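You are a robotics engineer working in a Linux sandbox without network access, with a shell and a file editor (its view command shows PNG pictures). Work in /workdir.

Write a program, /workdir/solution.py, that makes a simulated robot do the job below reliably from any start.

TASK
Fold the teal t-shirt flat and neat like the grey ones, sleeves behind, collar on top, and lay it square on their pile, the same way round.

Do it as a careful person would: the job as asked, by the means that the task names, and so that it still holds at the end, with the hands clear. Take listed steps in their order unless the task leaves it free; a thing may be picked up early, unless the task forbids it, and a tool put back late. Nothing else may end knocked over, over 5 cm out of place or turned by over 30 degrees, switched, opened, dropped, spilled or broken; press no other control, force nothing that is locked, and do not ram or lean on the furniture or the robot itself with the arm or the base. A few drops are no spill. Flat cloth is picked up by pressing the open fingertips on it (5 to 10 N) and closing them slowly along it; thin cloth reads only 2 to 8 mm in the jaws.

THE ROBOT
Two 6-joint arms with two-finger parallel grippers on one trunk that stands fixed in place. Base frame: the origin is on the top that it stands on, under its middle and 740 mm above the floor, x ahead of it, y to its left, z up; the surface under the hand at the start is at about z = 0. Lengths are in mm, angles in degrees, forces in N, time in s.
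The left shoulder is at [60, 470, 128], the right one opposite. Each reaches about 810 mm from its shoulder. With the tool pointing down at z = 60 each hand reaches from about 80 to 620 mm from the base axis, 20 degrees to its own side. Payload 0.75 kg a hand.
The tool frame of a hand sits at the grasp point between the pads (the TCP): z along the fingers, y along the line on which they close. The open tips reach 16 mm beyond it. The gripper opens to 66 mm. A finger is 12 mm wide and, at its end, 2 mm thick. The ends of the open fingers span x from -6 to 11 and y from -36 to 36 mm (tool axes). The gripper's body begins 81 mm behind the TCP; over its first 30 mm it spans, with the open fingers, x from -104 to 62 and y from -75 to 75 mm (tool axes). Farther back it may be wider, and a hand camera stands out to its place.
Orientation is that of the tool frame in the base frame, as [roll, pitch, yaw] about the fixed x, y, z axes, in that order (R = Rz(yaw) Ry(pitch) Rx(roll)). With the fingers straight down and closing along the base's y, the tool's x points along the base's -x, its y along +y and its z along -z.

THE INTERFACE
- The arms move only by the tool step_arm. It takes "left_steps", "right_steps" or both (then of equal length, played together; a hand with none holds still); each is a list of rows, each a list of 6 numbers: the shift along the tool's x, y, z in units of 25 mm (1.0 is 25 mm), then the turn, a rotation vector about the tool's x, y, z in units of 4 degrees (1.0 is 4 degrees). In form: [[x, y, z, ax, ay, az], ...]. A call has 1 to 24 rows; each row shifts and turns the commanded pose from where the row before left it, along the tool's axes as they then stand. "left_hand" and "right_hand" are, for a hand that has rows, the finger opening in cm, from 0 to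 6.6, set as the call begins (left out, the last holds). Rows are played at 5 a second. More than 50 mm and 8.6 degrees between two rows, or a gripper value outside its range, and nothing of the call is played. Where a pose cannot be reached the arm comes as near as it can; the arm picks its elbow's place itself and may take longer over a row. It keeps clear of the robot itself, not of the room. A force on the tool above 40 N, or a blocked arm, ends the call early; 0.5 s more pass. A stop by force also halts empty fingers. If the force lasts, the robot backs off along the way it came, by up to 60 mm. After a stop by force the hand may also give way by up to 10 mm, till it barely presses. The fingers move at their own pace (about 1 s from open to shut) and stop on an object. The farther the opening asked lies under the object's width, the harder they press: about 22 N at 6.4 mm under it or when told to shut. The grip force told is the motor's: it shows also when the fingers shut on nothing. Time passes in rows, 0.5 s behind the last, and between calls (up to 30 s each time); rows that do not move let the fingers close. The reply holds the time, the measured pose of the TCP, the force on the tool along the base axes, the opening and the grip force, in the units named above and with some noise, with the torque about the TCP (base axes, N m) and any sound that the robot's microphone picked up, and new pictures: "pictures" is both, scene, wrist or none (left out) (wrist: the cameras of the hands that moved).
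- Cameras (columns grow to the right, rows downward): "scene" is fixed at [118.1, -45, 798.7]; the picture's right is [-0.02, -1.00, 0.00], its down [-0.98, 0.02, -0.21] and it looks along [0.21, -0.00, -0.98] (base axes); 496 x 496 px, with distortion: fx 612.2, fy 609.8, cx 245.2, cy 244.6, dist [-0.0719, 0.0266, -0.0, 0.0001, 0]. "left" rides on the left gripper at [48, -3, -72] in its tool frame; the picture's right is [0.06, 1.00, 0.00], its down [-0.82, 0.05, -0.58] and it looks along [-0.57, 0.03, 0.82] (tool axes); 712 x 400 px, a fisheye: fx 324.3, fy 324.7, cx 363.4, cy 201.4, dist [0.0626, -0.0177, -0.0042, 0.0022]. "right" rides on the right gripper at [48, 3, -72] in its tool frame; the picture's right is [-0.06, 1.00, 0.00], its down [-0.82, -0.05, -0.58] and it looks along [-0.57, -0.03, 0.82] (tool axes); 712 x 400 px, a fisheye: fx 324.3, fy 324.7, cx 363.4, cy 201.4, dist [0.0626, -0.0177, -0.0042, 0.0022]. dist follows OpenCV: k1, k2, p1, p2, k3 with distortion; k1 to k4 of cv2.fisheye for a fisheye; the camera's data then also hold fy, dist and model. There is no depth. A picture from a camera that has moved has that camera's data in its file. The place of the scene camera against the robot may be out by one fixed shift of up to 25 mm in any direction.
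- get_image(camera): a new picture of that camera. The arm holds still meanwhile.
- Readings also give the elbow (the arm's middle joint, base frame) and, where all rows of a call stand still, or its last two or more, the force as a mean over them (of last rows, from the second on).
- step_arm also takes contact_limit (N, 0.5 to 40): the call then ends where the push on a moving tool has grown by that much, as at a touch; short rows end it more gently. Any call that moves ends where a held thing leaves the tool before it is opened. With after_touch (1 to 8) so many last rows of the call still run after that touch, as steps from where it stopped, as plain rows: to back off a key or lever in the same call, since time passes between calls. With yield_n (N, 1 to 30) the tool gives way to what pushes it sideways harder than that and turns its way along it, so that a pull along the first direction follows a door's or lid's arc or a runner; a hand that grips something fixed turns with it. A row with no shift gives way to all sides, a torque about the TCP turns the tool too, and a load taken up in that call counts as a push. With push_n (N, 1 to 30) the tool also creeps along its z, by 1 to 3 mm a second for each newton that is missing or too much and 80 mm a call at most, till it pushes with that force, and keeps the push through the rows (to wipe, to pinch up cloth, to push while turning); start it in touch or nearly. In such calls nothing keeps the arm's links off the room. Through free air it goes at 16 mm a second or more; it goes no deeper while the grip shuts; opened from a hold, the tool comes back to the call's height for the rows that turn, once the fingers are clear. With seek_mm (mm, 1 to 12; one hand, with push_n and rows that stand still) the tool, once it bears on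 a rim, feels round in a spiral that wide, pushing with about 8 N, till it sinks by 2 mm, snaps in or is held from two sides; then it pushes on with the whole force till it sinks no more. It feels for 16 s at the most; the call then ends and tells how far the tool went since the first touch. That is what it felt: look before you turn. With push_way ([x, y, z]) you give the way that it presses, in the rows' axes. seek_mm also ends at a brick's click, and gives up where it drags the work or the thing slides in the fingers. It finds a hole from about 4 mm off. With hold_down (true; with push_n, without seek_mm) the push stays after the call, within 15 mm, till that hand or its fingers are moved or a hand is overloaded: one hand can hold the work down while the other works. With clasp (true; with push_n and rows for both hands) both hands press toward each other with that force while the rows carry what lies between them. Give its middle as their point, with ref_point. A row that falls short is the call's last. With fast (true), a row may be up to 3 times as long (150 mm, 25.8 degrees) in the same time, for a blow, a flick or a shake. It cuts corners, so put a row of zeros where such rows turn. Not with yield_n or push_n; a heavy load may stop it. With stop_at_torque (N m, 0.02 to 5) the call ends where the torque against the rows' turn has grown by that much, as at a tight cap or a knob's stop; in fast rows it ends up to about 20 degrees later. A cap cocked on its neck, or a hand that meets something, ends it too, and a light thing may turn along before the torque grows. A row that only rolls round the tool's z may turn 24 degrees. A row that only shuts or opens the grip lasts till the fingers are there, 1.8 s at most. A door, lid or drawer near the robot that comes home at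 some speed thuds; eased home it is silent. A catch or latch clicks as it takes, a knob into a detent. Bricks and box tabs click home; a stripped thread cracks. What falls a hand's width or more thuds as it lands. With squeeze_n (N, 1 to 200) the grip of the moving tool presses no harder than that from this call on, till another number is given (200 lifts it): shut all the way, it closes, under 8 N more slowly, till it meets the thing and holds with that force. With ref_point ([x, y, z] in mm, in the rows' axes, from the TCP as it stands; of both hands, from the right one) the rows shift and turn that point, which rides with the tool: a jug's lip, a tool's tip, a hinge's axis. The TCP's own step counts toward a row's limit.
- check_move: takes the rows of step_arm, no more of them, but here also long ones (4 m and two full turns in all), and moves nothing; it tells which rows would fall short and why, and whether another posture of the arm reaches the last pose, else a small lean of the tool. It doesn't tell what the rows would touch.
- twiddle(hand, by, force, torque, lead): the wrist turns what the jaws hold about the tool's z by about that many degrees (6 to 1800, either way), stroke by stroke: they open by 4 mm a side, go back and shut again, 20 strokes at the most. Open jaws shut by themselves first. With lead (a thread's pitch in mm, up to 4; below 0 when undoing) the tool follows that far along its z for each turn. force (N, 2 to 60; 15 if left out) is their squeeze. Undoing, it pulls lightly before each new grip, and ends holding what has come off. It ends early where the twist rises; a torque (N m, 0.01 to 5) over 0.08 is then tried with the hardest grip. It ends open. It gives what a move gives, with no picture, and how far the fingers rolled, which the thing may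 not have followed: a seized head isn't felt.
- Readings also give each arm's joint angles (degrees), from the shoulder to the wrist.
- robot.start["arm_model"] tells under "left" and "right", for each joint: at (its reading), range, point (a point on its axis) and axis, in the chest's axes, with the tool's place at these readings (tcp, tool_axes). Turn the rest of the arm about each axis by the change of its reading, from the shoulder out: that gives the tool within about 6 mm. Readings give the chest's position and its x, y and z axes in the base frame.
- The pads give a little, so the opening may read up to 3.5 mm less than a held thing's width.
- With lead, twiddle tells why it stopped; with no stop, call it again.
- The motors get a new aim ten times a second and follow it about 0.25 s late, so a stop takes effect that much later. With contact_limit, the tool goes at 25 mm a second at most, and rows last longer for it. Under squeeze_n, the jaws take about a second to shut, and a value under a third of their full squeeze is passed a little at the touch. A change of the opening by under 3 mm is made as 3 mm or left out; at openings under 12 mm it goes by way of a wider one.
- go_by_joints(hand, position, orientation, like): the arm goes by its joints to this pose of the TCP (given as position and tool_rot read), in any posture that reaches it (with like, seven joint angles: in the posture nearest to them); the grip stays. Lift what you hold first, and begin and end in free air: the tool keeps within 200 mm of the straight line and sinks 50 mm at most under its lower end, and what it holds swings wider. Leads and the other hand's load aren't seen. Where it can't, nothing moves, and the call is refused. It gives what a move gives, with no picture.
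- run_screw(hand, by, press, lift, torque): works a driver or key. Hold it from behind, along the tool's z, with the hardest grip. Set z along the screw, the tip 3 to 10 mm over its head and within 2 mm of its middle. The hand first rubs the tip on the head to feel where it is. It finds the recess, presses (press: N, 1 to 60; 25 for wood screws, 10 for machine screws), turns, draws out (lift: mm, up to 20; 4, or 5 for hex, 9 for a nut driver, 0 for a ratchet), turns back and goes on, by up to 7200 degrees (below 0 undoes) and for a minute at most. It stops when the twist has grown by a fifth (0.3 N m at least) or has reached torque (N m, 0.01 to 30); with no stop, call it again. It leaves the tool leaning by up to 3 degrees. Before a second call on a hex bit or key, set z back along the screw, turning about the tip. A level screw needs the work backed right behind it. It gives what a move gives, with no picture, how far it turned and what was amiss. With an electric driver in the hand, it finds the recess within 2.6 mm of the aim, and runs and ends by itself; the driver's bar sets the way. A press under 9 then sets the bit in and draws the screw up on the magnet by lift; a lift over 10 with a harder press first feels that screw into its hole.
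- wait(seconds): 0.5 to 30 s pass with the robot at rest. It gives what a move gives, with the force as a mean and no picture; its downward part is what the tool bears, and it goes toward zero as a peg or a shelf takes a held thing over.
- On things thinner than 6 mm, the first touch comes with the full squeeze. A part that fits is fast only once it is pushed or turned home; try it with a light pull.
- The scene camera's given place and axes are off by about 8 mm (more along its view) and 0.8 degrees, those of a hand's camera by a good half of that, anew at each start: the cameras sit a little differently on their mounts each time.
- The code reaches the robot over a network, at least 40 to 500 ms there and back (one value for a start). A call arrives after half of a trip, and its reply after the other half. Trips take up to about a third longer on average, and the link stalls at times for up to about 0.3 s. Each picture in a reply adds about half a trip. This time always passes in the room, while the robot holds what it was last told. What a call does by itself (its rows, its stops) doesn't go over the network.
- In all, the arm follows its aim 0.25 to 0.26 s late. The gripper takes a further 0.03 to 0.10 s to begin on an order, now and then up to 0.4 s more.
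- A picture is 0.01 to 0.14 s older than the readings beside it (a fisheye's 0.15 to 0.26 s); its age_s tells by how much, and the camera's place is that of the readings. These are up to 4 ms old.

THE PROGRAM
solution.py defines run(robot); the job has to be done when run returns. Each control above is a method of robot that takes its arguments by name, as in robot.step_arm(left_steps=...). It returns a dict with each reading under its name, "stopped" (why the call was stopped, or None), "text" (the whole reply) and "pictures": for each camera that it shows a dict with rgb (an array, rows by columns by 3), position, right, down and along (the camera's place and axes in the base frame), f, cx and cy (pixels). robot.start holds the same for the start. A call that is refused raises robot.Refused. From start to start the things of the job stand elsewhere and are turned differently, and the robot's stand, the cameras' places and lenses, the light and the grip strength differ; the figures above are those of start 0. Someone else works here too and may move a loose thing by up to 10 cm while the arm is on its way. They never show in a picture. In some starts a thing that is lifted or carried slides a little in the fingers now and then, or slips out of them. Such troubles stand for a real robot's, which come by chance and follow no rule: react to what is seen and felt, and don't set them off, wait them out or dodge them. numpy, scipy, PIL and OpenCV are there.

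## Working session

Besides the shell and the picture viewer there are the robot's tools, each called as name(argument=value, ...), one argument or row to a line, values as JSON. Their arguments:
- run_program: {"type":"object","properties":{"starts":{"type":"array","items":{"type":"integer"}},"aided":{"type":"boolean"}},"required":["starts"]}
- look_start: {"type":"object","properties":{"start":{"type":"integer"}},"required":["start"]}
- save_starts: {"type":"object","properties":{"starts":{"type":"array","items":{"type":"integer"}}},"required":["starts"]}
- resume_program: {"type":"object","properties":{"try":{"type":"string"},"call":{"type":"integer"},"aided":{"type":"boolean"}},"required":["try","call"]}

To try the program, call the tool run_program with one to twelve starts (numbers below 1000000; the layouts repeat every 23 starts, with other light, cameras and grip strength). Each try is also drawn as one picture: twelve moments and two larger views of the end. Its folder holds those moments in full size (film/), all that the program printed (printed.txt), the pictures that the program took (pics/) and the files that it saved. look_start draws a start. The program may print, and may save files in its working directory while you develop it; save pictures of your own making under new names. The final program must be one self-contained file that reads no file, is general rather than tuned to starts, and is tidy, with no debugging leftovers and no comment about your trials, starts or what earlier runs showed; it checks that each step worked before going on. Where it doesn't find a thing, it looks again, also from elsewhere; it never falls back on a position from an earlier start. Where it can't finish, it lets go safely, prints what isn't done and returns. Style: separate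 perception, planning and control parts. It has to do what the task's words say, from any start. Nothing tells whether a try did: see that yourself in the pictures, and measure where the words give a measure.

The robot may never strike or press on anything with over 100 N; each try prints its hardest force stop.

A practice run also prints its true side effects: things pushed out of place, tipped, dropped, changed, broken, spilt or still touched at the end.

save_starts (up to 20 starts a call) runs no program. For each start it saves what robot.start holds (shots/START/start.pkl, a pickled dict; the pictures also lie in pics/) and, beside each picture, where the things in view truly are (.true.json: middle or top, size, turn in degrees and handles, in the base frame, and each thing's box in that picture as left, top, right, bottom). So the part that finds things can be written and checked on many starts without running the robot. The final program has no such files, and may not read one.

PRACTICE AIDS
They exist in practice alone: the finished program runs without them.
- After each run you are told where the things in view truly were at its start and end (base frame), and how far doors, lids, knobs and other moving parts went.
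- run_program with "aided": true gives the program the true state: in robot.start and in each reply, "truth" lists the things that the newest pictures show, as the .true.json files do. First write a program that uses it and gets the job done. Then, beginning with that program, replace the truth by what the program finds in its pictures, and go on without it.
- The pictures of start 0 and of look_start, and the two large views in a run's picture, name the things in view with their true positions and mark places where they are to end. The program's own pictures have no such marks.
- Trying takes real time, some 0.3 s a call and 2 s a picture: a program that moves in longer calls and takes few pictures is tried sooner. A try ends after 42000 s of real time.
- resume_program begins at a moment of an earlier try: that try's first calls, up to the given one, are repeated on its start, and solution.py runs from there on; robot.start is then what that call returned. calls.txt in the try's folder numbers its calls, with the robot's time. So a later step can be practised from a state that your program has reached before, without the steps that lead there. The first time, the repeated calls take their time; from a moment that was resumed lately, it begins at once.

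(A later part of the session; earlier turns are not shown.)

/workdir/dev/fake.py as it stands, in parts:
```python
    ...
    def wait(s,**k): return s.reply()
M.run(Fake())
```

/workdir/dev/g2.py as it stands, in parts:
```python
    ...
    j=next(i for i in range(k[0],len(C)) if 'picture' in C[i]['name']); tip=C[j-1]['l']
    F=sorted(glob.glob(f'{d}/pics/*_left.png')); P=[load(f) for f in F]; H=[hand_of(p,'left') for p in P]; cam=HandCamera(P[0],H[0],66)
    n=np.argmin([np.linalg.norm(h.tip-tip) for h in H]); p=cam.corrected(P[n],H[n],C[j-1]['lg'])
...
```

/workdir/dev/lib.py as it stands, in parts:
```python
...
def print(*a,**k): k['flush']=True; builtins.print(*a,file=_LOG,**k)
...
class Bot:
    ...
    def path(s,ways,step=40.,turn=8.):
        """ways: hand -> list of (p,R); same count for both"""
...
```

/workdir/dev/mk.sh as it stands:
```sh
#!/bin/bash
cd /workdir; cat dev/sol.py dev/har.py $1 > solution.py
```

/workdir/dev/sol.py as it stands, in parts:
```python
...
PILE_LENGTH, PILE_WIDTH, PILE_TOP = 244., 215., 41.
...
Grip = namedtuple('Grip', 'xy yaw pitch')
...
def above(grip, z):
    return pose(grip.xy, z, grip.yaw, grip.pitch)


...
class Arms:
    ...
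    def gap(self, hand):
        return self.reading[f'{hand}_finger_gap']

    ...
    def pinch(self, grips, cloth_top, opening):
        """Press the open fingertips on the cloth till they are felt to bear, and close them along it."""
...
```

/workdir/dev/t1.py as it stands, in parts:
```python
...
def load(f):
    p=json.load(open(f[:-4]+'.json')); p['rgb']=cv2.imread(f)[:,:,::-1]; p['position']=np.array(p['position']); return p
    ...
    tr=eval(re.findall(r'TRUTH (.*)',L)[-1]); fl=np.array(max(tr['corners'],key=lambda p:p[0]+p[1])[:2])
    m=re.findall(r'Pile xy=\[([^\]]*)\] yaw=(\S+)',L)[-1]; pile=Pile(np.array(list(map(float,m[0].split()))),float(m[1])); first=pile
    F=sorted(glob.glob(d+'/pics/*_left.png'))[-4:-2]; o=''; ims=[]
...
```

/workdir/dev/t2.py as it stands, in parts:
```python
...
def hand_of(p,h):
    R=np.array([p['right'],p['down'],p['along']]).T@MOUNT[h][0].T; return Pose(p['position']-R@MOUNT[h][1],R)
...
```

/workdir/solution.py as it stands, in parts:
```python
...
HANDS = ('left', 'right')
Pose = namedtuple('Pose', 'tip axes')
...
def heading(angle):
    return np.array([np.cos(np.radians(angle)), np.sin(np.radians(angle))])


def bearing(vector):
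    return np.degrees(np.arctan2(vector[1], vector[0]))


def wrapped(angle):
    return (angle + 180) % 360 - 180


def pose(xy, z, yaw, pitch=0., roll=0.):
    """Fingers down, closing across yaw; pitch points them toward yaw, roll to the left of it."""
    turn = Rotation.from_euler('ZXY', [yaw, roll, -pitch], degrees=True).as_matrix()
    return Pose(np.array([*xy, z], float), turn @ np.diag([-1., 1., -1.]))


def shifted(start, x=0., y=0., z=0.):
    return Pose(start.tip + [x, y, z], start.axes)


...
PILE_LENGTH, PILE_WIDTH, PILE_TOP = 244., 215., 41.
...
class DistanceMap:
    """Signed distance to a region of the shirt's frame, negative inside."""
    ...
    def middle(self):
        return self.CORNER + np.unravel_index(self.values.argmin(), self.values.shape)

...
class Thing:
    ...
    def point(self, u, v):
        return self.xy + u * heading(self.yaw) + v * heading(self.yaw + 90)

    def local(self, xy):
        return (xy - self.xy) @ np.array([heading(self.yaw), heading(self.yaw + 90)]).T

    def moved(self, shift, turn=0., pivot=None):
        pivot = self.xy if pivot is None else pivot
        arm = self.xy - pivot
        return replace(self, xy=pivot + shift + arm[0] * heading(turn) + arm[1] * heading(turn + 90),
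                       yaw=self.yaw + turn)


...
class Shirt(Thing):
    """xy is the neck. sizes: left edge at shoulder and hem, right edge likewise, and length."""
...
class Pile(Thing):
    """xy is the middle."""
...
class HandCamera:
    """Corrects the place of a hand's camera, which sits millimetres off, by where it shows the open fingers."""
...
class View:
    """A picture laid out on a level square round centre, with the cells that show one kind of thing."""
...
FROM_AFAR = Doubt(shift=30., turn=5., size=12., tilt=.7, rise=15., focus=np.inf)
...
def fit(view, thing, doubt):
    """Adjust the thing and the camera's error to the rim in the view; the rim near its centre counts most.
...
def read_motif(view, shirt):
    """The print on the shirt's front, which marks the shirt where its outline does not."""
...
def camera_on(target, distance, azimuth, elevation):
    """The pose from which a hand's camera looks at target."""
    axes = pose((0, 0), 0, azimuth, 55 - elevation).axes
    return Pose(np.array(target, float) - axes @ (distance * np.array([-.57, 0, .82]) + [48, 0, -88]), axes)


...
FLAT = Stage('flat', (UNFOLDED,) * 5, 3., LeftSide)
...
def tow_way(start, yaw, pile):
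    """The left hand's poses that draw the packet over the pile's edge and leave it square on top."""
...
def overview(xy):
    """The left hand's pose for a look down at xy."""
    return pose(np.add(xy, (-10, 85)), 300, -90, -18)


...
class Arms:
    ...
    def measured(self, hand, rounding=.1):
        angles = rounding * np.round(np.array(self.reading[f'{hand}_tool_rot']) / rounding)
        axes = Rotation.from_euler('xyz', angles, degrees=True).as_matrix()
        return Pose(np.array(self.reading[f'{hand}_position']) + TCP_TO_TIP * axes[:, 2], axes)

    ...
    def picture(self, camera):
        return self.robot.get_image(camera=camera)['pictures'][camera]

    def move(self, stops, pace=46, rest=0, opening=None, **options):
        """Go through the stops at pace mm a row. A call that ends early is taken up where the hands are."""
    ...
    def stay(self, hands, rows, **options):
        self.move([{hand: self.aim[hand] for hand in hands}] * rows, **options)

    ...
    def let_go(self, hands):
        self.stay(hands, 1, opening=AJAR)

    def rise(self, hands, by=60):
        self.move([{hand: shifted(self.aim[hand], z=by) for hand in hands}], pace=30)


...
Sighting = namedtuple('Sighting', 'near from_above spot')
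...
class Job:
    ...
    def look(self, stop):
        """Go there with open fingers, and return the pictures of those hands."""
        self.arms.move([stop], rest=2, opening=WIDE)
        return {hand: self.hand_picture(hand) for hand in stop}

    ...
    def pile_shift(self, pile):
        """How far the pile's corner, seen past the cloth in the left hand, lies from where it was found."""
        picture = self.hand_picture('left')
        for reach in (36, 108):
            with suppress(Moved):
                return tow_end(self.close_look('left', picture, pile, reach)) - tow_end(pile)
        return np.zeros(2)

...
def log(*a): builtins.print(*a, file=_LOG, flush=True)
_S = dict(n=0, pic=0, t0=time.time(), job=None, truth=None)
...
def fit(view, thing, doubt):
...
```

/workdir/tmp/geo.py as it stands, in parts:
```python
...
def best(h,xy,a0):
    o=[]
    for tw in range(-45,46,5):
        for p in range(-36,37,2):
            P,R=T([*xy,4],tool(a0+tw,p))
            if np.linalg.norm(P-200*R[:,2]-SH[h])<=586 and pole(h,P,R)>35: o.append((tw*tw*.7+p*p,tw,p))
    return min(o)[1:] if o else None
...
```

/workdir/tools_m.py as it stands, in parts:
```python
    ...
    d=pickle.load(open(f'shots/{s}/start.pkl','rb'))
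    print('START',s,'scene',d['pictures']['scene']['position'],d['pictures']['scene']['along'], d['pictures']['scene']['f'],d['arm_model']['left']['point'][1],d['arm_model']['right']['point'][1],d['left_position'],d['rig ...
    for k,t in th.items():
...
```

View /workdir/tmp/o.png

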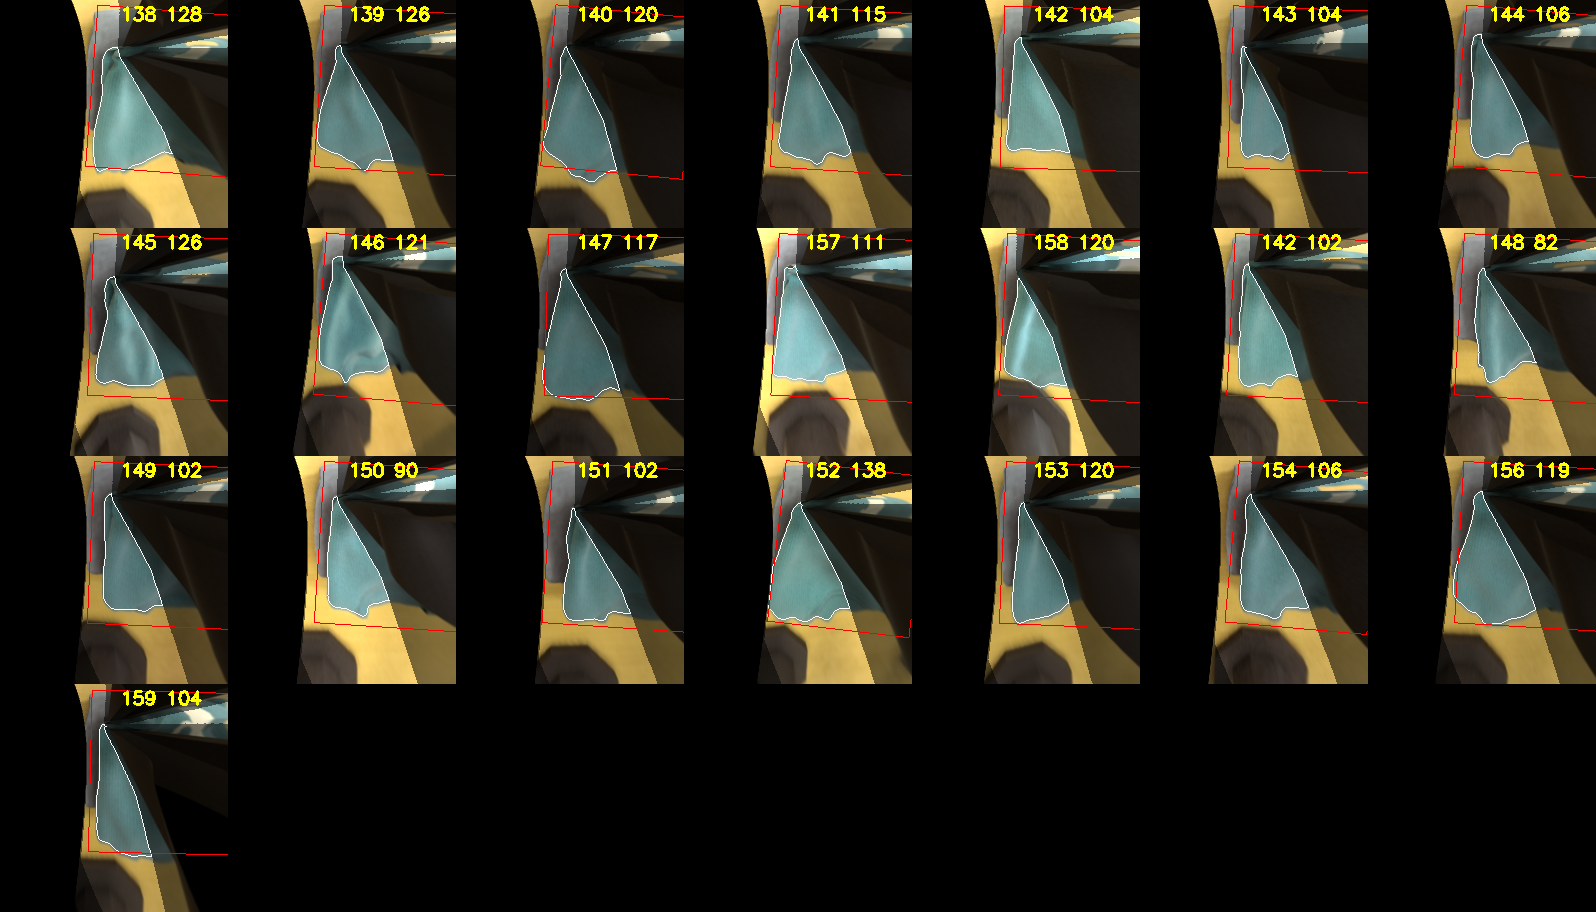

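```bash
cd /workdir && python3 - <<'EOF'
import pickle,numpy as np
R=pickle.load(open('tmp/g2.pkl','rb')); N='m0 m1 m2 tu tv eu ev dyaw dyaw0 nl nr nc fc neck'.split(); c=lambda n:R[:,N.index(n)]
run=(np.arange(len(R))>=12)*1.
for y in('nl','nc'):
  for X in(['m0'],['m0','tv'],['m0','tu'],['m0','tu','tv','ev'],['m0','dyaw0']):
    A=np.column_stack([c(x) for x in X]+[run,np.ones(len(R))]); w=np.linalg.lstsq(A,c(y),rcond=None)[0]; print(y,X,w.round(2),np.std(A@w-c(y)).round(1))
EOF
for s in 152 151 148 160; do echo == $s; grep -n "" runs/048_start$s/calls.txt | sed -n '1,3p' | cut -c1-150; grep -E "^\[.*(fold|tow)" runs/048_start$s/log.txt | tail -8 | cut -c1-110; done; tail -12 runs/048_start152/calls.txt | cut -c1-120
```

```text
nl ['m0'] [ 0.87 -3.22 96.13] 7.9
nl ['m0', 'tv'] [ 0.88  0.1  -3.01 88.24] 7.9
nl ['m0', 'tu'] [  0.85  -0.52  -3.05 135.33] 7.0
nl ['m0', 'tu', 'tv', 'ev'] [ 0.94 -0.65  0.44  0.17 -2.34 91.98] 6.6
nl ['m0', 'dyaw0'] [ 1.03  1.46 -0.32 92.84] 7.0
nc ['m0'] [  0.62   0.68 -10.28] 11.2
nc ['m0', 'tv'] [ 6.200e-01  1.000e-02  7.000e-01 -1.087e+01] 11.2
nc ['m0', 'tu'] [ 0.59 -0.84  0.96 52.71] 9.3
nc ['m0', 'tu', 'tv', 'ev'] [ 0.7  -1.01  0.84 -0.52  3.78 51.01] 8.9
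nc ['m0', 'dyaw0'] [  0.89   2.45   5.54 -15.78] 9.1
== 152
1:1 1.2 s step_arm
2:2 1.4 s get_image
3:3 1.8 s get_image
[86] fold/find_pile 7 t=165.5 rt=2705 | l [262 404 201] F=[3 0 1] gap=66.0 gf=0.1 sl=-0.6 M=-0.10
[102] fold/let_go 1 t=194.2 rt=3070 | r [386 207  28] F=[-4 -6  0] gap=26.2 gf=0.2 sl=40.3 M=0.08
[103] fold 24 t=199.9 rt=3155 | r [ 270 -258  238] F=[3 4 1] gap=26.2 gf=0.1 sl=-0.4 M=0.01
[104] fold 5 t=201.6 rt=3176 | r [ 217 -471  302] F=[ 0  0 -3] gap=26.2 gf=0.1 sl=0.6 M=0.08
[105] tow/carry 21 t=206.5 rt=3237 | l [508 435  77] F=[-7  0  0] gap=6.4 gf=5.4 sl=-20.7 M=-0.06
[107] tow 3 t=208.1 rt=3256 | l [557 460  60] F=[-7 -1  0] gap=6.4 gf=5.6 sl=-18.5 M=0.11
[108] tow/let_go 1 t=209.4 rt=3274 | l [559 461  60] F=[-7  0 -2] gap=26.5 gf=0.0 sl=-18.2 M=-0.10
[109] tow 3 t=210.9 rt=3294 | l [569 462 119] F=[8 0 0] gap=26.5 gf=0.1 sl=-5.4 M=0.12
== 151
1:1 1.2 s step_arm
2:2 1.2 s get_image
3:3 1.4 s get_image
[68] fold/find_pile 7 t=128.6 rt=2020 | l [257 402 204] F=[ 2 -1  1] gap=66.0 gf=0.1 sl=-0.2 M=-0.08
[98] fold/let_go 1 t=176.3 rt=3041 | r [329 226  31] F=[-4 -8  0] gap=26.5 gf=0.0 sl=40.3 M=-0.08
[99] fold 24 t=181.7 rt=3106 | r [ 251 -296  252] F=[2 2 0] gap=26.5 gf=0.1 sl=0.3 M=-0.05
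[100] fold 4 t=183.1 rt=3121 | r [ 221 -473  303] F=[-1  0 -3] gap=26.5 gf=0.2 sl=0.8 M=0.06
[101] tow/carry 23 t=188.3 rt=3186 | l [497 476  80] F=[-5 -1 -2] gap=4.1 gf=32.1 sl=-20.3 M=-0.05
[103] tow 4 t=189.8 rt=3206 | l [550 505  63] F=[-6 -1 -1] gap=4.1 gf=32.3 sl=-19.0 M=0.01
[104] tow/let_go 1 t=191.2 rt=3221 | l [550 505  63] F=[5 0 0] gap=25.8 gf=0.0 sl=-19.1 M=0.13
[105] tow 3 t=192.3 rt=3233 | l [565 507 122] F=[8 1 1] gap=25.8 gf=0.0 sl=-6.2 M=0.07
== 148
1:1 1.2 s step_arm
2:2 1.5 s get_image
3:3 1.9 s get_image
[71] fold/find_pile 7 t=141.6 rt=2056 | l [264 404 207] F=[ 2 -1  0] gap=66.0 gf=0.1 sl=-0.4 M=-0.09
[85] fold/let_go 1 t=173.7 rt=2642 | r [366 225  31] F=[-4 -7  3] gap=26.2 gf=0.0 sl=43.0 M=0.00
[86] fold 24 t=179.3 rt=2781 | r [ 274 -226  228] F=[1 3 1] gap=26.4 gf=0.0 sl=-0.3 M=-0.02
[87] fold 6 t=181.3 rt=2823 | r [ 221 -474  301] F=[ 0  0 -2] gap=26.4 gf=0.0 sl=0.8 M=0.10
[88] tow/carry 22 t=186.4 rt=2907 | l [511 476  83] F=[-5 -1 -1] gap=6.1 gf=13.3 sl=-20.6 M=-0.05
[90] tow 3 t=188.1 rt=2934 | l [550 506  64] F=[-8 -1 -1] gap=6.1 gf=13.5 sl=-20.6 M=-0.03
[91] tow/let_go 1 t=189.2 rt=2951 | l [550 507  64] F=[-4  0  1] gap=26.2 gf=0.0 sl=-20.5 M=0.08
[92] tow 3 t=190.5 rt=2968 | l [563 508 125] F=[8 1 1] gap=26.2 gf=0.0 sl=-7.1 M=0.06
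== 160
1:1 1.2 s step_arm
2:2 1.5 s get_image
3:3 2.0 s get_image
[22] fold/let_go 1 t=45.5 rt=769 | l [157 109  17] F=[ 0 -1  0] gap=25.8 gf=0.2 sl=17.7 M=-0.06 | r [ 168 -326
[23] fold 2 t=46.8 rt=775 | l [147 114  56] F=[ 0  1 -3] gap=25.8 gf=0.0 sl=9.8 M=-0.02 | r [ 154 -330   63] F
[44] fold/let_go 1 t=86.6 rt=1249 | l [324  97  13] F=[-4  4  1] gap=26.2 gf=0.1 sl=-33.3 M=0.00 | r [ 347 -30
[45] fold 2 t=87.8 rt=1281 | l [349  99  56] F=[-5  4 -1] gap=26.2 gf=0.0 sl=-33.3 M=-0.02 | r [ 372 -301   63
[83] fold/let_go 1 t=160.3 rt=2701 | l [171  24  10] F=[ 0  1 -1] gap=26.0 gf=0.1 sl=-19.9 M=0.11 | r [319   2
[84] fold 2 t=161.6 rt=2725 | l [172  49  61] F=[ 0  0 -2] gap=26.0 gf=0.0 sl=-7.9 M=0.11 | r [315  23  57] F=
102 194.2 s step_arm
103 199.9 s step_arm
104 201.6 s step_arm
105 206.5 s step_arm
106 206.7 s get_image
107 208.1 s step_arm
108 209.4 s step_arm
109 210.9 s step_arm
110 213.0 s step_arm
111 213.2 s get_image
112 214.9 s step_arm
113 216.0 s step_arm
```

```bash
cd /workdir && cat > dev/res.py <<'EOF'

import glob, re
def restore(robot):
    """a Job as it stood at this moment of a logged try"""
    t = robot.start['clock']; tip = np.array(robot.start['right_position']); best = []
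    for d in sorted(glob.glob('/workdir/runs/0[4-9]*_start*/log.txt')):
        if int(d.split('/')[-2][:3]) < 48: continue
        L = open(d).read()
        if 'RESUMED' in L: continue
        for m in re.finditer(r'^\[\d+\] (\S+) \d+ t=(\S+) .*\| r \[([^\]]*)\]', L, re.M):
            if abs(float(m[2]) - t) < .6: best.append((abs(float(m[2]) - t) * 10 + np.linalg.norm(np.array(m[3].split(), float)[:2] - tip[:2]), d, m.end()))
    _, d, k = min(best); L = open(d).read(); log('RESUMED', d, t); B = L[:k]
    job = Job(robot); arr = lambda s: np.array(s.split(), float)
    job.arms.aim = {h: job.arms.measured(h) for h in HANDS}
    for h, s in zip(HANDS, re.findall(r'CAMERA \[([^\]]*)\]', L)):
        job.cameras[h] = HandCamera.__new__(HandCamera); job.cameras[h].shift = arr(s)
    job.motif = DistanceMap(pickle.load(open('/workdir/tmp/motif.pkl', 'rb')))
    P = [Pile(arr(a), float(b)) for a, b in re.findall(r'Pile xy=\[([^\]]*)\] yaw=(\S+)', B)]; yaw = None
    if len(P) >= 3:
        c = [p.point(u, PILE_WIDTH / 2) for p, u in zip(P[-2:], (-92, 112))]
        job.pile = Sighting(P[-1].moved(0., wrapped(bearing(c[1] - c[0]) - P[-1].yaw), c[1]), P[-3], P[-4].xy if len(P) > 3 else (420, 440))
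        S = B[B.rindex('table_pictures/picture'):]; S = S[:S.index('\n[')]
        yaw = min((float(m), float(y)) for y, m in re.findall(r'yaw=(\S+) .*mis=(\S+)', S))[1]
    return job, yaw
def _run(robot):
    job, yaw = restore(robot); test(job, yaw, robot)
def state(tag):
    T = _S['truth']; t = [eval(l[6:]) for l in T if l.startswith('TRUTH')]; g = [(eval(l[5:l.index(']') + 1]), float(l.split()[-1])) for l in T if l.startswith('GREY')]; g = [x for x in g if x[0][2] > 20]
    if not (t and g): return print(tag, 'no truth')
    t = t[0]; p = Pile(np.array(g[0][0][:2]), g[0][1] - 90); s = f"{tag}: slab {p.xy.astype(int)} {p.yaw:.0f} c {p.local(np.array(t['centre'][:2])).round().astype(int)} neck {p.local(np.array(t['neck'][:2])).round().astype(int)}"
    if 'corners' in t:
        C = sorted((p.local(np.array(c[:2])).round().astype(int).tolist() for c in t['corners'])); s += f" {sorted(C[:2], key=lambda c: -c[1]) + sorted(C[2:], key=lambda c: -c[1])} z{t['top_z']}"
    print(s); return p.local(np.array(t['neck'][:2]))[1], p
EOF
cat > dev/x2.py <<'EOF'
def over(job, tag):
    job.look({'left': overview(job.pile.spot)}); return state(tag)
def test(job, yaw, robot):
    A = job.arms; pile = job.pile.near
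    A.move([{'right': camera_on((400, 300, 20), 330, 75, 22)}], opening=66); A.picture('right')
    way = tow_way(A.measured('left').tip[:2], yaw, pile); n = len(way); cuts = [0, n - 16, n - 13, n - 10, n - 8, n - 6, n - 4, n - 2]
    for a, b in zip(cuts, cuts[1:]):
        A.move([{'left': s} for s in way[a:b]], 30); A.picture('right'); state(f'step {b - n}')
    shift = job.pile_shift(pile); A.move([{'left': shifted(way[-1], *shift)}], pace=20); A.picture('left'); A.picture('right'); e, p = state('end')
    A.move([{'left': shifted(A.aim['left'], *(np.sign(e) * 15 * heading(131) + 4 * heading(41)))}], pace=8); A.picture('right'); state('nudged')
    A.let_go(['left']); A.move([{'left': shifted(A.aim['left'], x=10, z=70)}], pace=30); e, p = over(job, 'released')
    s = -np.sign(e); xy = p.point(-60, e + s * 75)
    A.move([{'left': pose(xy, 110, -90)}, {'left': pose(xy, 75, -90)}], opening=60); A.stay(['left'], 6, push_n=3); print('pressed', A.measured('left').tip.round(), A.reading['left_force'])
    A.aim['left'] = Pose(A.measured('left').tip, A.aim['left'].axes)
    A.move([{'left': shifted(A.aim['left'], y=s * 22)}], pace=5); print('slid', A.measured('left').tip.round(), A.reading['left_force']); A.rise(['left'], 80); over(job, 'slid')
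EOF
python3 - <<'EOF'
import sys,glob,pickle,numpy as np
sys.path.insert(0,'/workdir/dev'); from sol import *; from t1 import load
p=load(sorted(glob.glob('/workdir/runs/048_start152/pics/*scene.png'))[1]); m=Shirt(np.array([120.,-81]),7.,FLAT.sizes,(3.,)); v=View(p,m,(300,0),480); f=fit(v,m,FROM_AFAR); print(f[1:]); mo=read_motif(v,f.thing); print(mo.middle()); pickle.dump(mo.values<0,open('/workdir/tmp/motif.pkl','wb'))
EOF
dev/mk.sh "dev/res.py dev/x2.py"; python3 -c "import ast;ast.parse(open('/workdir/solution.py').read())"
```

```text
(np.float64(0.0), np.float64(2738.25), np.float64(191277.0))
[202.  -2.]
```

```bash
cd /workdir && sed 's/^M.run(Fake())/f=Fake(14); f.start["clock"]=201.6; f.start["right_position"]=[217,-471,318]; f.p["right"]=(np.array([217,-471,318.]),f.p["right"][1]); at=M.pose((215,218),34,2,12,-22); f.p["left"]=(at.tip-16*at.axes[:,2],at.axes); f.gap["left"]=6; f.k=3; S0=dict(f.start); f.t=201.6; r=f.reply()\nclass W:\n    start=r; Refused=f.Refused; step_arm=f.step_arm; get_image=f.get_image\nM._S["truth"]=["GREY [430,358,31] 91.0","TRUTH {\x27centre\x27:[440,360,5],\x27neck\x27:[330,380,5]}"]\nM.run(W)/' dev/fake.py > tmp/fake_res.py; python3 tmp/fake_res.py 2>&1 | grep -v "^\[\|true uv" | tail -20
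```

```text
RESUMED /workdir/runs/048_start152/log.txt 201.6
step -16: slab [430 358] 1 c [10  2] neck [-100   24]
step -13: slab [430 358] 1 c [10  2] neck [-100   24]
step -10: slab [430 358] 1 c [10  2] neck [-100   24]
step -8: slab [430 358] 1 c [10  2] neck [-100   24]
step -6: slab [430 358] 1 c [10  2] neck [-100   24]
step -4: slab [430 358] 1 c [10  2] neck [-100   24]
step -2: slab [430 358] 1 c [10  2] neck [-100   24]
    FIT 1 Pile xy=[431. 359.] yaw=-1.3 sizes=[] spill=0 lack=0 area=9202 mis=0.000
    NEAR left tip at uv=[78. 80.] expected [81. 80.]
end: slab [430 358] 1 c [10  2] neck [-100   24]
nudged: slab [430 358] 1 c [10  2] neck [-100   24]
released: slab [430 358] 1 c [10  2] neck [-100   24]
pressed [371. 306.  75.] [0.3, -0.4, 0.1]
slid [371. 284.  75.] [0.3, -0.4, 0.1]
slid: slab [430 358] 1 c [10  2] neck [-100   24]
```

resume_program(
  try="048_start152",
  call=104,
  aided=true,
)

```text
start 152: the program ran to its end; ended at 235 s after 32 calls; force stops 0; side effects: none; picture: runs/049_start152/film.png
truly, at the start (base frame, mm): teal t-shirt middle [342.0, -54.0, 2.0], its own corners (two of the hem, then the upper outer ends) [[622.0, -204.0, 2.0], [578.0, 158.0, 3.0], [183.0, 203.0, 2.0], [249.0, -342.0, 3.0]], the middle of its top edge [120.0, -81.0, 2.0], 100% lying open; folded grey t-shirt middle [430.0, 358.0, 31.0], turned 91.0 degrees; folded grey t-shirt middle [422.0, 353.0, 10.0], turned 89.0 degrees
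truly, at the end (base frame, mm): teal t-shirt middle [445.0, 379.0, 53.0], its own corners (two of the hem, then the upper outer ends) [[404.0, 352.0, 51.0], [370.0, 437.0, 54.0], [395.0, 354.0, 61.0], [396.0, 403.0, 60.0]], the middle of its top edge [332.0, 384.0, 46.0], 28% lying open; folded grey t-shirt middle [440.0, 365.0, 31.0], turned 89.0 degrees; folded grey t-shirt middle [423.0, 354.0, 10.0], turned 88.0 degrees
step -16: slab [430 358] 1 c [-131 -177] neck [-195 -274] [[-167, -68], [-284, -191], [8, -153], [-89, -331]] z107
step -13: slab [430 358] 1 c [-119 -139] neck [-208 -210] [[-267, -103], [-124, -298], [-120, -26], [19, -155]] z120
step -10: slab [430 358] 1 c [-105 -103] neck [-209 -145] [[-232, -26], [-154, -252], [-59, 10], [23, -149]] z119
step -8: slab [430 358] 1 c [-90 -78] neck [-199 -102] [[-201, 21], [-165, -214], [-23, 30], [28, -143]] z117
step -6: slab [434 361] 0 c [-75 -57] neck [-177  -66] [[-169, 56], [-165, -178], [7, 46], [35, -139]] z116
step -4: slab [439 365] -1 c [-55 -38] neck [-149  -39] [[-149, 79], [-154, -151], [35, 63], [50, -132]] z115
step -2: slab [439 365] -1 c [-27 -16] neck [-136  -12] [[-121, 104], [-135, -126], [70, 83], [73, -118]] z96
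end: slab [439 365] -1 c [ 5 10] neck [-108   18] [[-84, 134], [-104, -99], [107, 107], [103, -94]] z78
nudged: slab [440 365] -1 c [ 5 15] neck [-108   17] [[-91, 128], [-98, -99], [101, 118], [107, -84]] z75
released: slab [440 365] -1 c [ 5 14] neck [-108   17] [[-92, 127], [-99, -99], [117, 111], [108, -85]] z74
pressed [381. 307.  68.] [-0.4, 0.3, 1.6]
slid [378. 286.  63.] [-3.2, 1.6, -0.4]
slid: slab [440 365] -1 c [ 5 14] neck [-108   17] [[-92, 127], [-101, -98], [117, 111], [108, -85]] z74
```

```bash
cd /workdir && cat > dev/rv.py <<'EOF'
import glob,cv2,numpy as np,sys
I=[]
for r in sys.argv[1].split(','):
    F=sorted(glob.glob(f'/workdir/runs/{r}_start*/pics/*_right.png'))
    I+=[cv2.resize(np.clip(cv2.imread(F[int(i)])[40:290,200:530]*1.3,0,255).astype(np.uint8),None,fx=1.2,fy=1.2,interpolation=cv2.INTER_CUBIC) for i in sys.argv[2].split(',')]
while len(I)%4: I.append(0*I[0])
cv2.imwrite('/workdir/tmp/o.png',np.vstack([np.hstack(I[i:i+4]) for i in range(0,len(I),4)]))
EOF
ls runs/049_start152/pics/*right.png | wc -l; python3 dev/rv.py 049 -9,-8,-7,-6,-5,-4,-3,-2; tail -3 runs/049_start152/log.txt | cut -c1-100
```

```text
10
    TRUTH {'centre': [445, 379, 53], 'corners': [[559, 474, 53], [350, 494, 41], [337, 269, 66], [54
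[31] over/look 8 t=234.3 rt=1650 | l [434 458 296] F=[-3  2 -3] gap=65.5 gf=0.0 sl=-0.7 M=-0.11
[32] hand_picture/picture get_image t=None rt=1651
```

View /workdir/tmp/o.png

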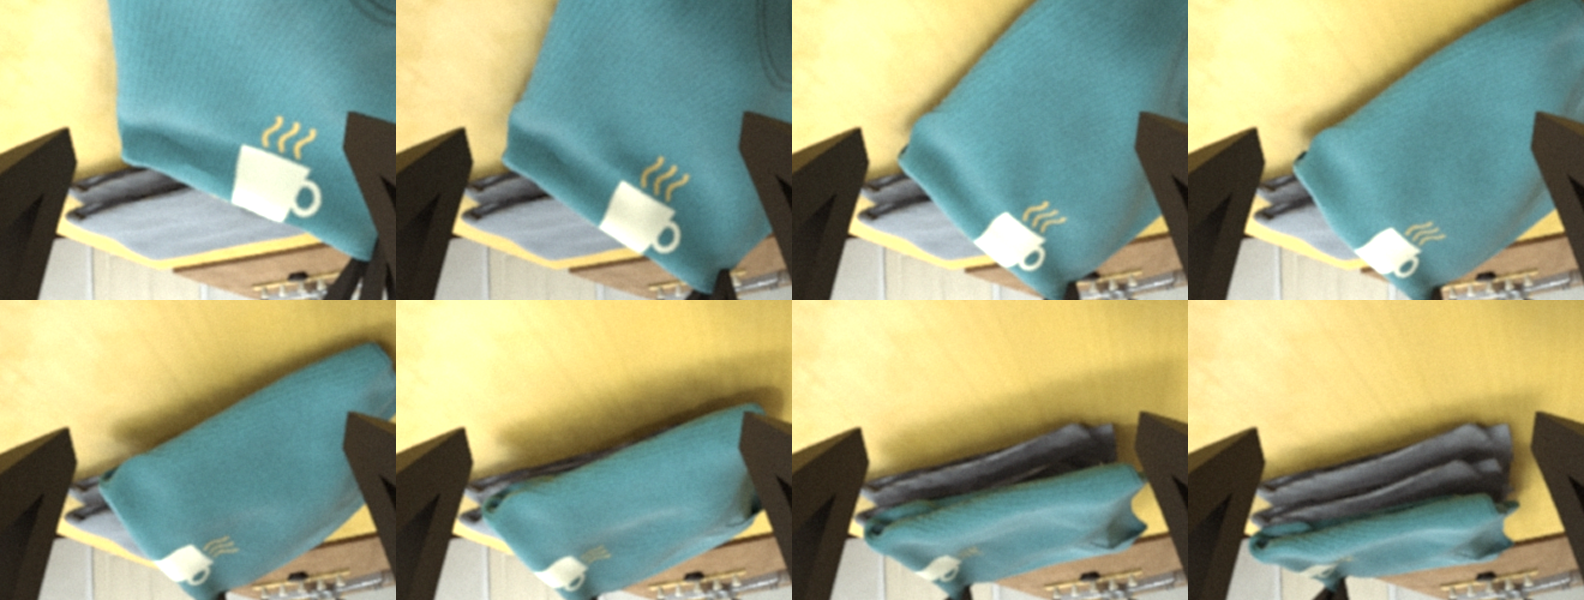

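```bash
cd /workdir && cat > dev/x2.py <<'EOF'
HZ = None; SKIP = 1; PACE = 30; POST = ''
def over(job, tag):
    job.look({'left': overview(job.pile.spot)}); return state(tag)
def test(job, yaw, robot):
    A = job.arms; pile = job.pile.near
    way = tow_way(A.measured('left').tip[:2], yaw, pile); n = len(way)
    if HZ: way = [Pose(np.array([*w.tip[:2], z]), w.axes) for w, z in zip(way, np.interp(range(n), [k % n for k in HZ], list(HZ.values())))]
    A.move([{'left': s} for s in way[:-2][::-1][::SKIP][::-1]], PACE)
    shift = job.pile_shift(pile); state('look'); A.move([{'left': shifted(way[-1], *shift)}], pace=20)
    A.let_go(['left']); A.move([{'left': shifted(A.aim['left'], x=10, z=70)}], pace=30); e, p = over(job, 'released')
    s = -np.sign(e)
    if POST == 'slide':
        xy = p.point(-55, e + s * 70)
        A.move([{'left': pose(xy, 110, -90)}, {'left': pose(xy, 66, -90)}], opening=60); A.stay(['left'], 6, push_n=5); print('pressed', A.measured('left').tip.round(), A.reading['left_force'])
        A.aim['left'] = Pose(A.measured('left').tip, A.aim['left'].axes)
        A.move([{'left': shifted(A.aim['left'], y=s * 24)}], pace=5); print('slid', A.measured('left').tip.round(), A.reading['left_force']); A.rise(['left'], 80); over(job, 'slid')
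    if POST == 'pinch':
        xy = p.point(-55, e + s * 85); g = Grip(xy, -90, 0)
        A.move([{'left': above(g, 110)}]); A.pinch({'left': g}, PILE_TOP + 12, 40); print('pinched', A.measured('left').tip.round(), A.gap('left'))
        A.move([{'left': above(g, 70)}, {'left': shifted(above(g, 66), y=s * 22)}], pace=10); A.stay(['left'], 1, opening=40); A.rise(['left'], 80); over(job, 'pulled')
EOF
dev/mk.sh "dev/res.py dev/x2.py"; cat > tmp/queue.txt <<'EOF'
HZ={0:35,5:97,-12:97,-9:128,-4:128,-3:100,-1:62}; POST='slide'
SKIP=2; PACE=47; POST='pinch'
PACE=8
EOF
```

```text
(no output)
```

resume_program(
  try="048_start152",
  call=104,
  aided=true,
)

```text
start 152: the program ran to its end; ended at 223 s after 13 calls; force stops 0; side effects: none; picture: runs/050_start152/film.png
truly, at the start (base frame, mm): teal t-shirt middle [342.0, -54.0, 2.0], its own corners (two of the hem, then the upper outer ends) [[622.0, -204.0, 2.0], [578.0, 158.0, 3.0], [183.0, 203.0, 2.0], [249.0, -342.0, 3.0]], the middle of its top edge [120.0, -81.0, 2.0], 100% lying open; folded grey t-shirt middle [430.0, 358.0, 31.0], turned 91.0 degrees; folded grey t-shirt middle [422.0, 353.0, 10.0], turned 89.0 degrees
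truly, at the end (base frame, mm): teal t-shirt middle [445.0, 372.0, 54.0], its own corners (two of the hem, then the upper outer ends) [[402.0, 349.0, 51.0], [372.0, 437.0, 54.0], [393.0, 352.0, 60.0], [395.0, 399.0, 60.0]], the middle of its top edge [331.0, 380.0, 46.0], 28% lying open; folded grey t-shirt middle [439.0, 364.0, 31.0], turned 88.0 degrees; folded grey t-shirt middle [423.0, 354.0, 10.0], turned 88.0 degrees
variant HZ={0:35,5:97,-12:97,-9:128,-4:128,-3:100,-1:62}; POST='slide'
look: slab [439 364] -2 c [-23 -13] neck [-133  -12] [[-118, 105], [-129, -127], [69, 84], [79, -112]] z116
released: slab [439 364] -2 c [ 6 11] neck [-108   18] [[-85, 132], [-103, -100], [123, 100], [104, -93]] z74
pressed [383. 314.  54.] [-0.1, -0.6, 1.1]
slid [383. 297.  51.] [-3.3, 3.8, 2.3]
slid: slab [439 364] -2 c [6 8] neck [-108   12] [[-88, 130], [-102, -108], [119, 100], [105, -93]] z74
```

resume_program(
  try="048_start152",
  call=104,
  aided=true,
)

```text
start 152: the program ran to its end; ended at 232 s after 17 calls; force stops 0; side effects: none; picture: runs/051_start152/film.png
truly, at the start (base frame, mm): teal t-shirt middle [342.0, -54.0, 2.0], its own corners (two of the hem, then the upper outer ends) [[622.0, -204.0, 2.0], [578.0, 158.0, 3.0], [183.0, 203.0, 2.0], [249.0, -342.0, 3.0]], the middle of its top edge [120.0, -81.0, 2.0], 100% lying open; folded grey t-shirt middle [430.0, 358.0, 31.0], turned 91.0 degrees; folded grey t-shirt middle [422.0, 353.0, 10.0], turned 89.0 degrees
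truly, at the end (base frame, mm): teal t-shirt middle [440.0, 370.0, 55.0], its own corners (two of the hem, then the upper outer ends) [[402.0, 351.0, 50.0], [375.0, 440.0, 54.0], [393.0, 355.0, 60.0], [388.0, 389.0, 64.0]], the middle of its top edge [331.0, 372.0, 46.0], 27% lying open; folded grey t-shirt middle [440.0, 365.0, 31.0], turned 89.0 degrees; folded grey t-shirt middle [424.0, 355.0, 10.0], turned 88.0 degrees
variant SKIP=2; PACE=47; POST='pinch'
look: slab [440 365] -1 c [-29 -15] neck [-138   -7] [[-120, 109], [-139, -122], [70, 83], [70, -117]] z96
released: slab [440 365] -1 c [ 6 11] neck [-106   24] [[-80, 136], [-108, -91], [126, 97], [101, -96]] z74
pinched [387. 303.  50.] 6.4
pulled: slab [440 365] -1 c [0 5] neck [-109    5] [[-88, 124], [-108, -97], [96, 102], [94, -99]] z92
```

resume_program(
  try="048_start152",
  call=104,
  aided=true,
)

```text
start 152: the program ran to its end; ended at 222 s after 9 calls; force stops 0; side effects: none; picture: runs/052_start152/film.png
truly, at the start (base frame, mm): teal t-shirt middle [342.0, -54.0, 2.0], its own corners (two of the hem, then the upper outer ends) [[622.0, -204.0, 2.0], [578.0, 158.0, 3.0], [183.0, 203.0, 2.0], [249.0, -342.0, 3.0]], the middle of its top edge [120.0, -81.0, 2.0], 100% lying open; folded grey t-shirt middle [430.0, 358.0, 31.0], turned 91.0 degrees; folded grey t-shirt middle [422.0, 353.0, 10.0], turned 89.0 degrees
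truly, at the end (base frame, mm): teal t-shirt middle [445.0, 376.0, 54.0], its own corners (two of the hem, then the upper outer ends) [[404.0, 351.0, 51.0], [372.0, 438.0, 54.0], [394.0, 353.0, 61.0], [397.0, 402.0, 58.0]], the middle of its top edge [332.0, 386.0, 46.0], 28% lying open; folded grey t-shirt middle [441.0, 366.0, 31.0], turned 89.0 degrees; folded grey t-shirt middle [423.0, 355.0, 10.0], turned 88.0 degrees
variant PACE=8
look: slab [441 366] -1 c [-29 -18] neck [-137  -13] [[-122, 103], [-136, -128], [69, 81], [71, -120]] z97
released: slab [441 366] -1 c [ 4 10] neck [-109   18] [[-86, 133], [-104, -100], [121, 100], [103, -94]] z74
```

```bash
cd /workdir; cat > dev/ov.py <<'EOF'
"""ov.py RUN,RUN [n]: last n overview pictures of each try"""
import sys,glob,numpy as np,cv2
sys.path.insert(0,'/workdir/dev'); from t1 import load; from t2 import hand_of
I=[]
for r in sys.argv[1].split(','):
  for d in sorted(glob.glob(f'/workdir/runs/{r}_start*'),key=lambda s:int(s.split('start')[1])):
    P=[load(f) for f in sorted(glob.glob(d+'/pics/*_left.png'))[-6:]]; P=[p for p in P if hand_of(p,'left').tip[2]>270 and hand_of(p,'left').tip[1]>300]
    for p in P[-int((sys.argv+[1])[2]):]:
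        im=p['rgb'][60:340,220:520,::-1]; im=np.rot90(np.clip(im*(175/np.median(im[:30,:,1])),0,255).astype(np.uint8)); im=cv2.resize(im,None,fx=1.35,fy=1.35,interpolation=cv2.INTER_CUBIC)
        cv2.putText(im,r+' '+d.split('start')[1],(5,20),0,.6,(0,0,255),2); I.append(im)
while len(I)%4: I.append(0*I[0])
cv2.imwrite('/workdir/tmp/o.png',np.vstack([np.hstack(I[i:i+4]) for i in range(0,len(I),4)]))
EOF
python3 dev/ov.py 050,051,052 2
```

```text
(no output)
```

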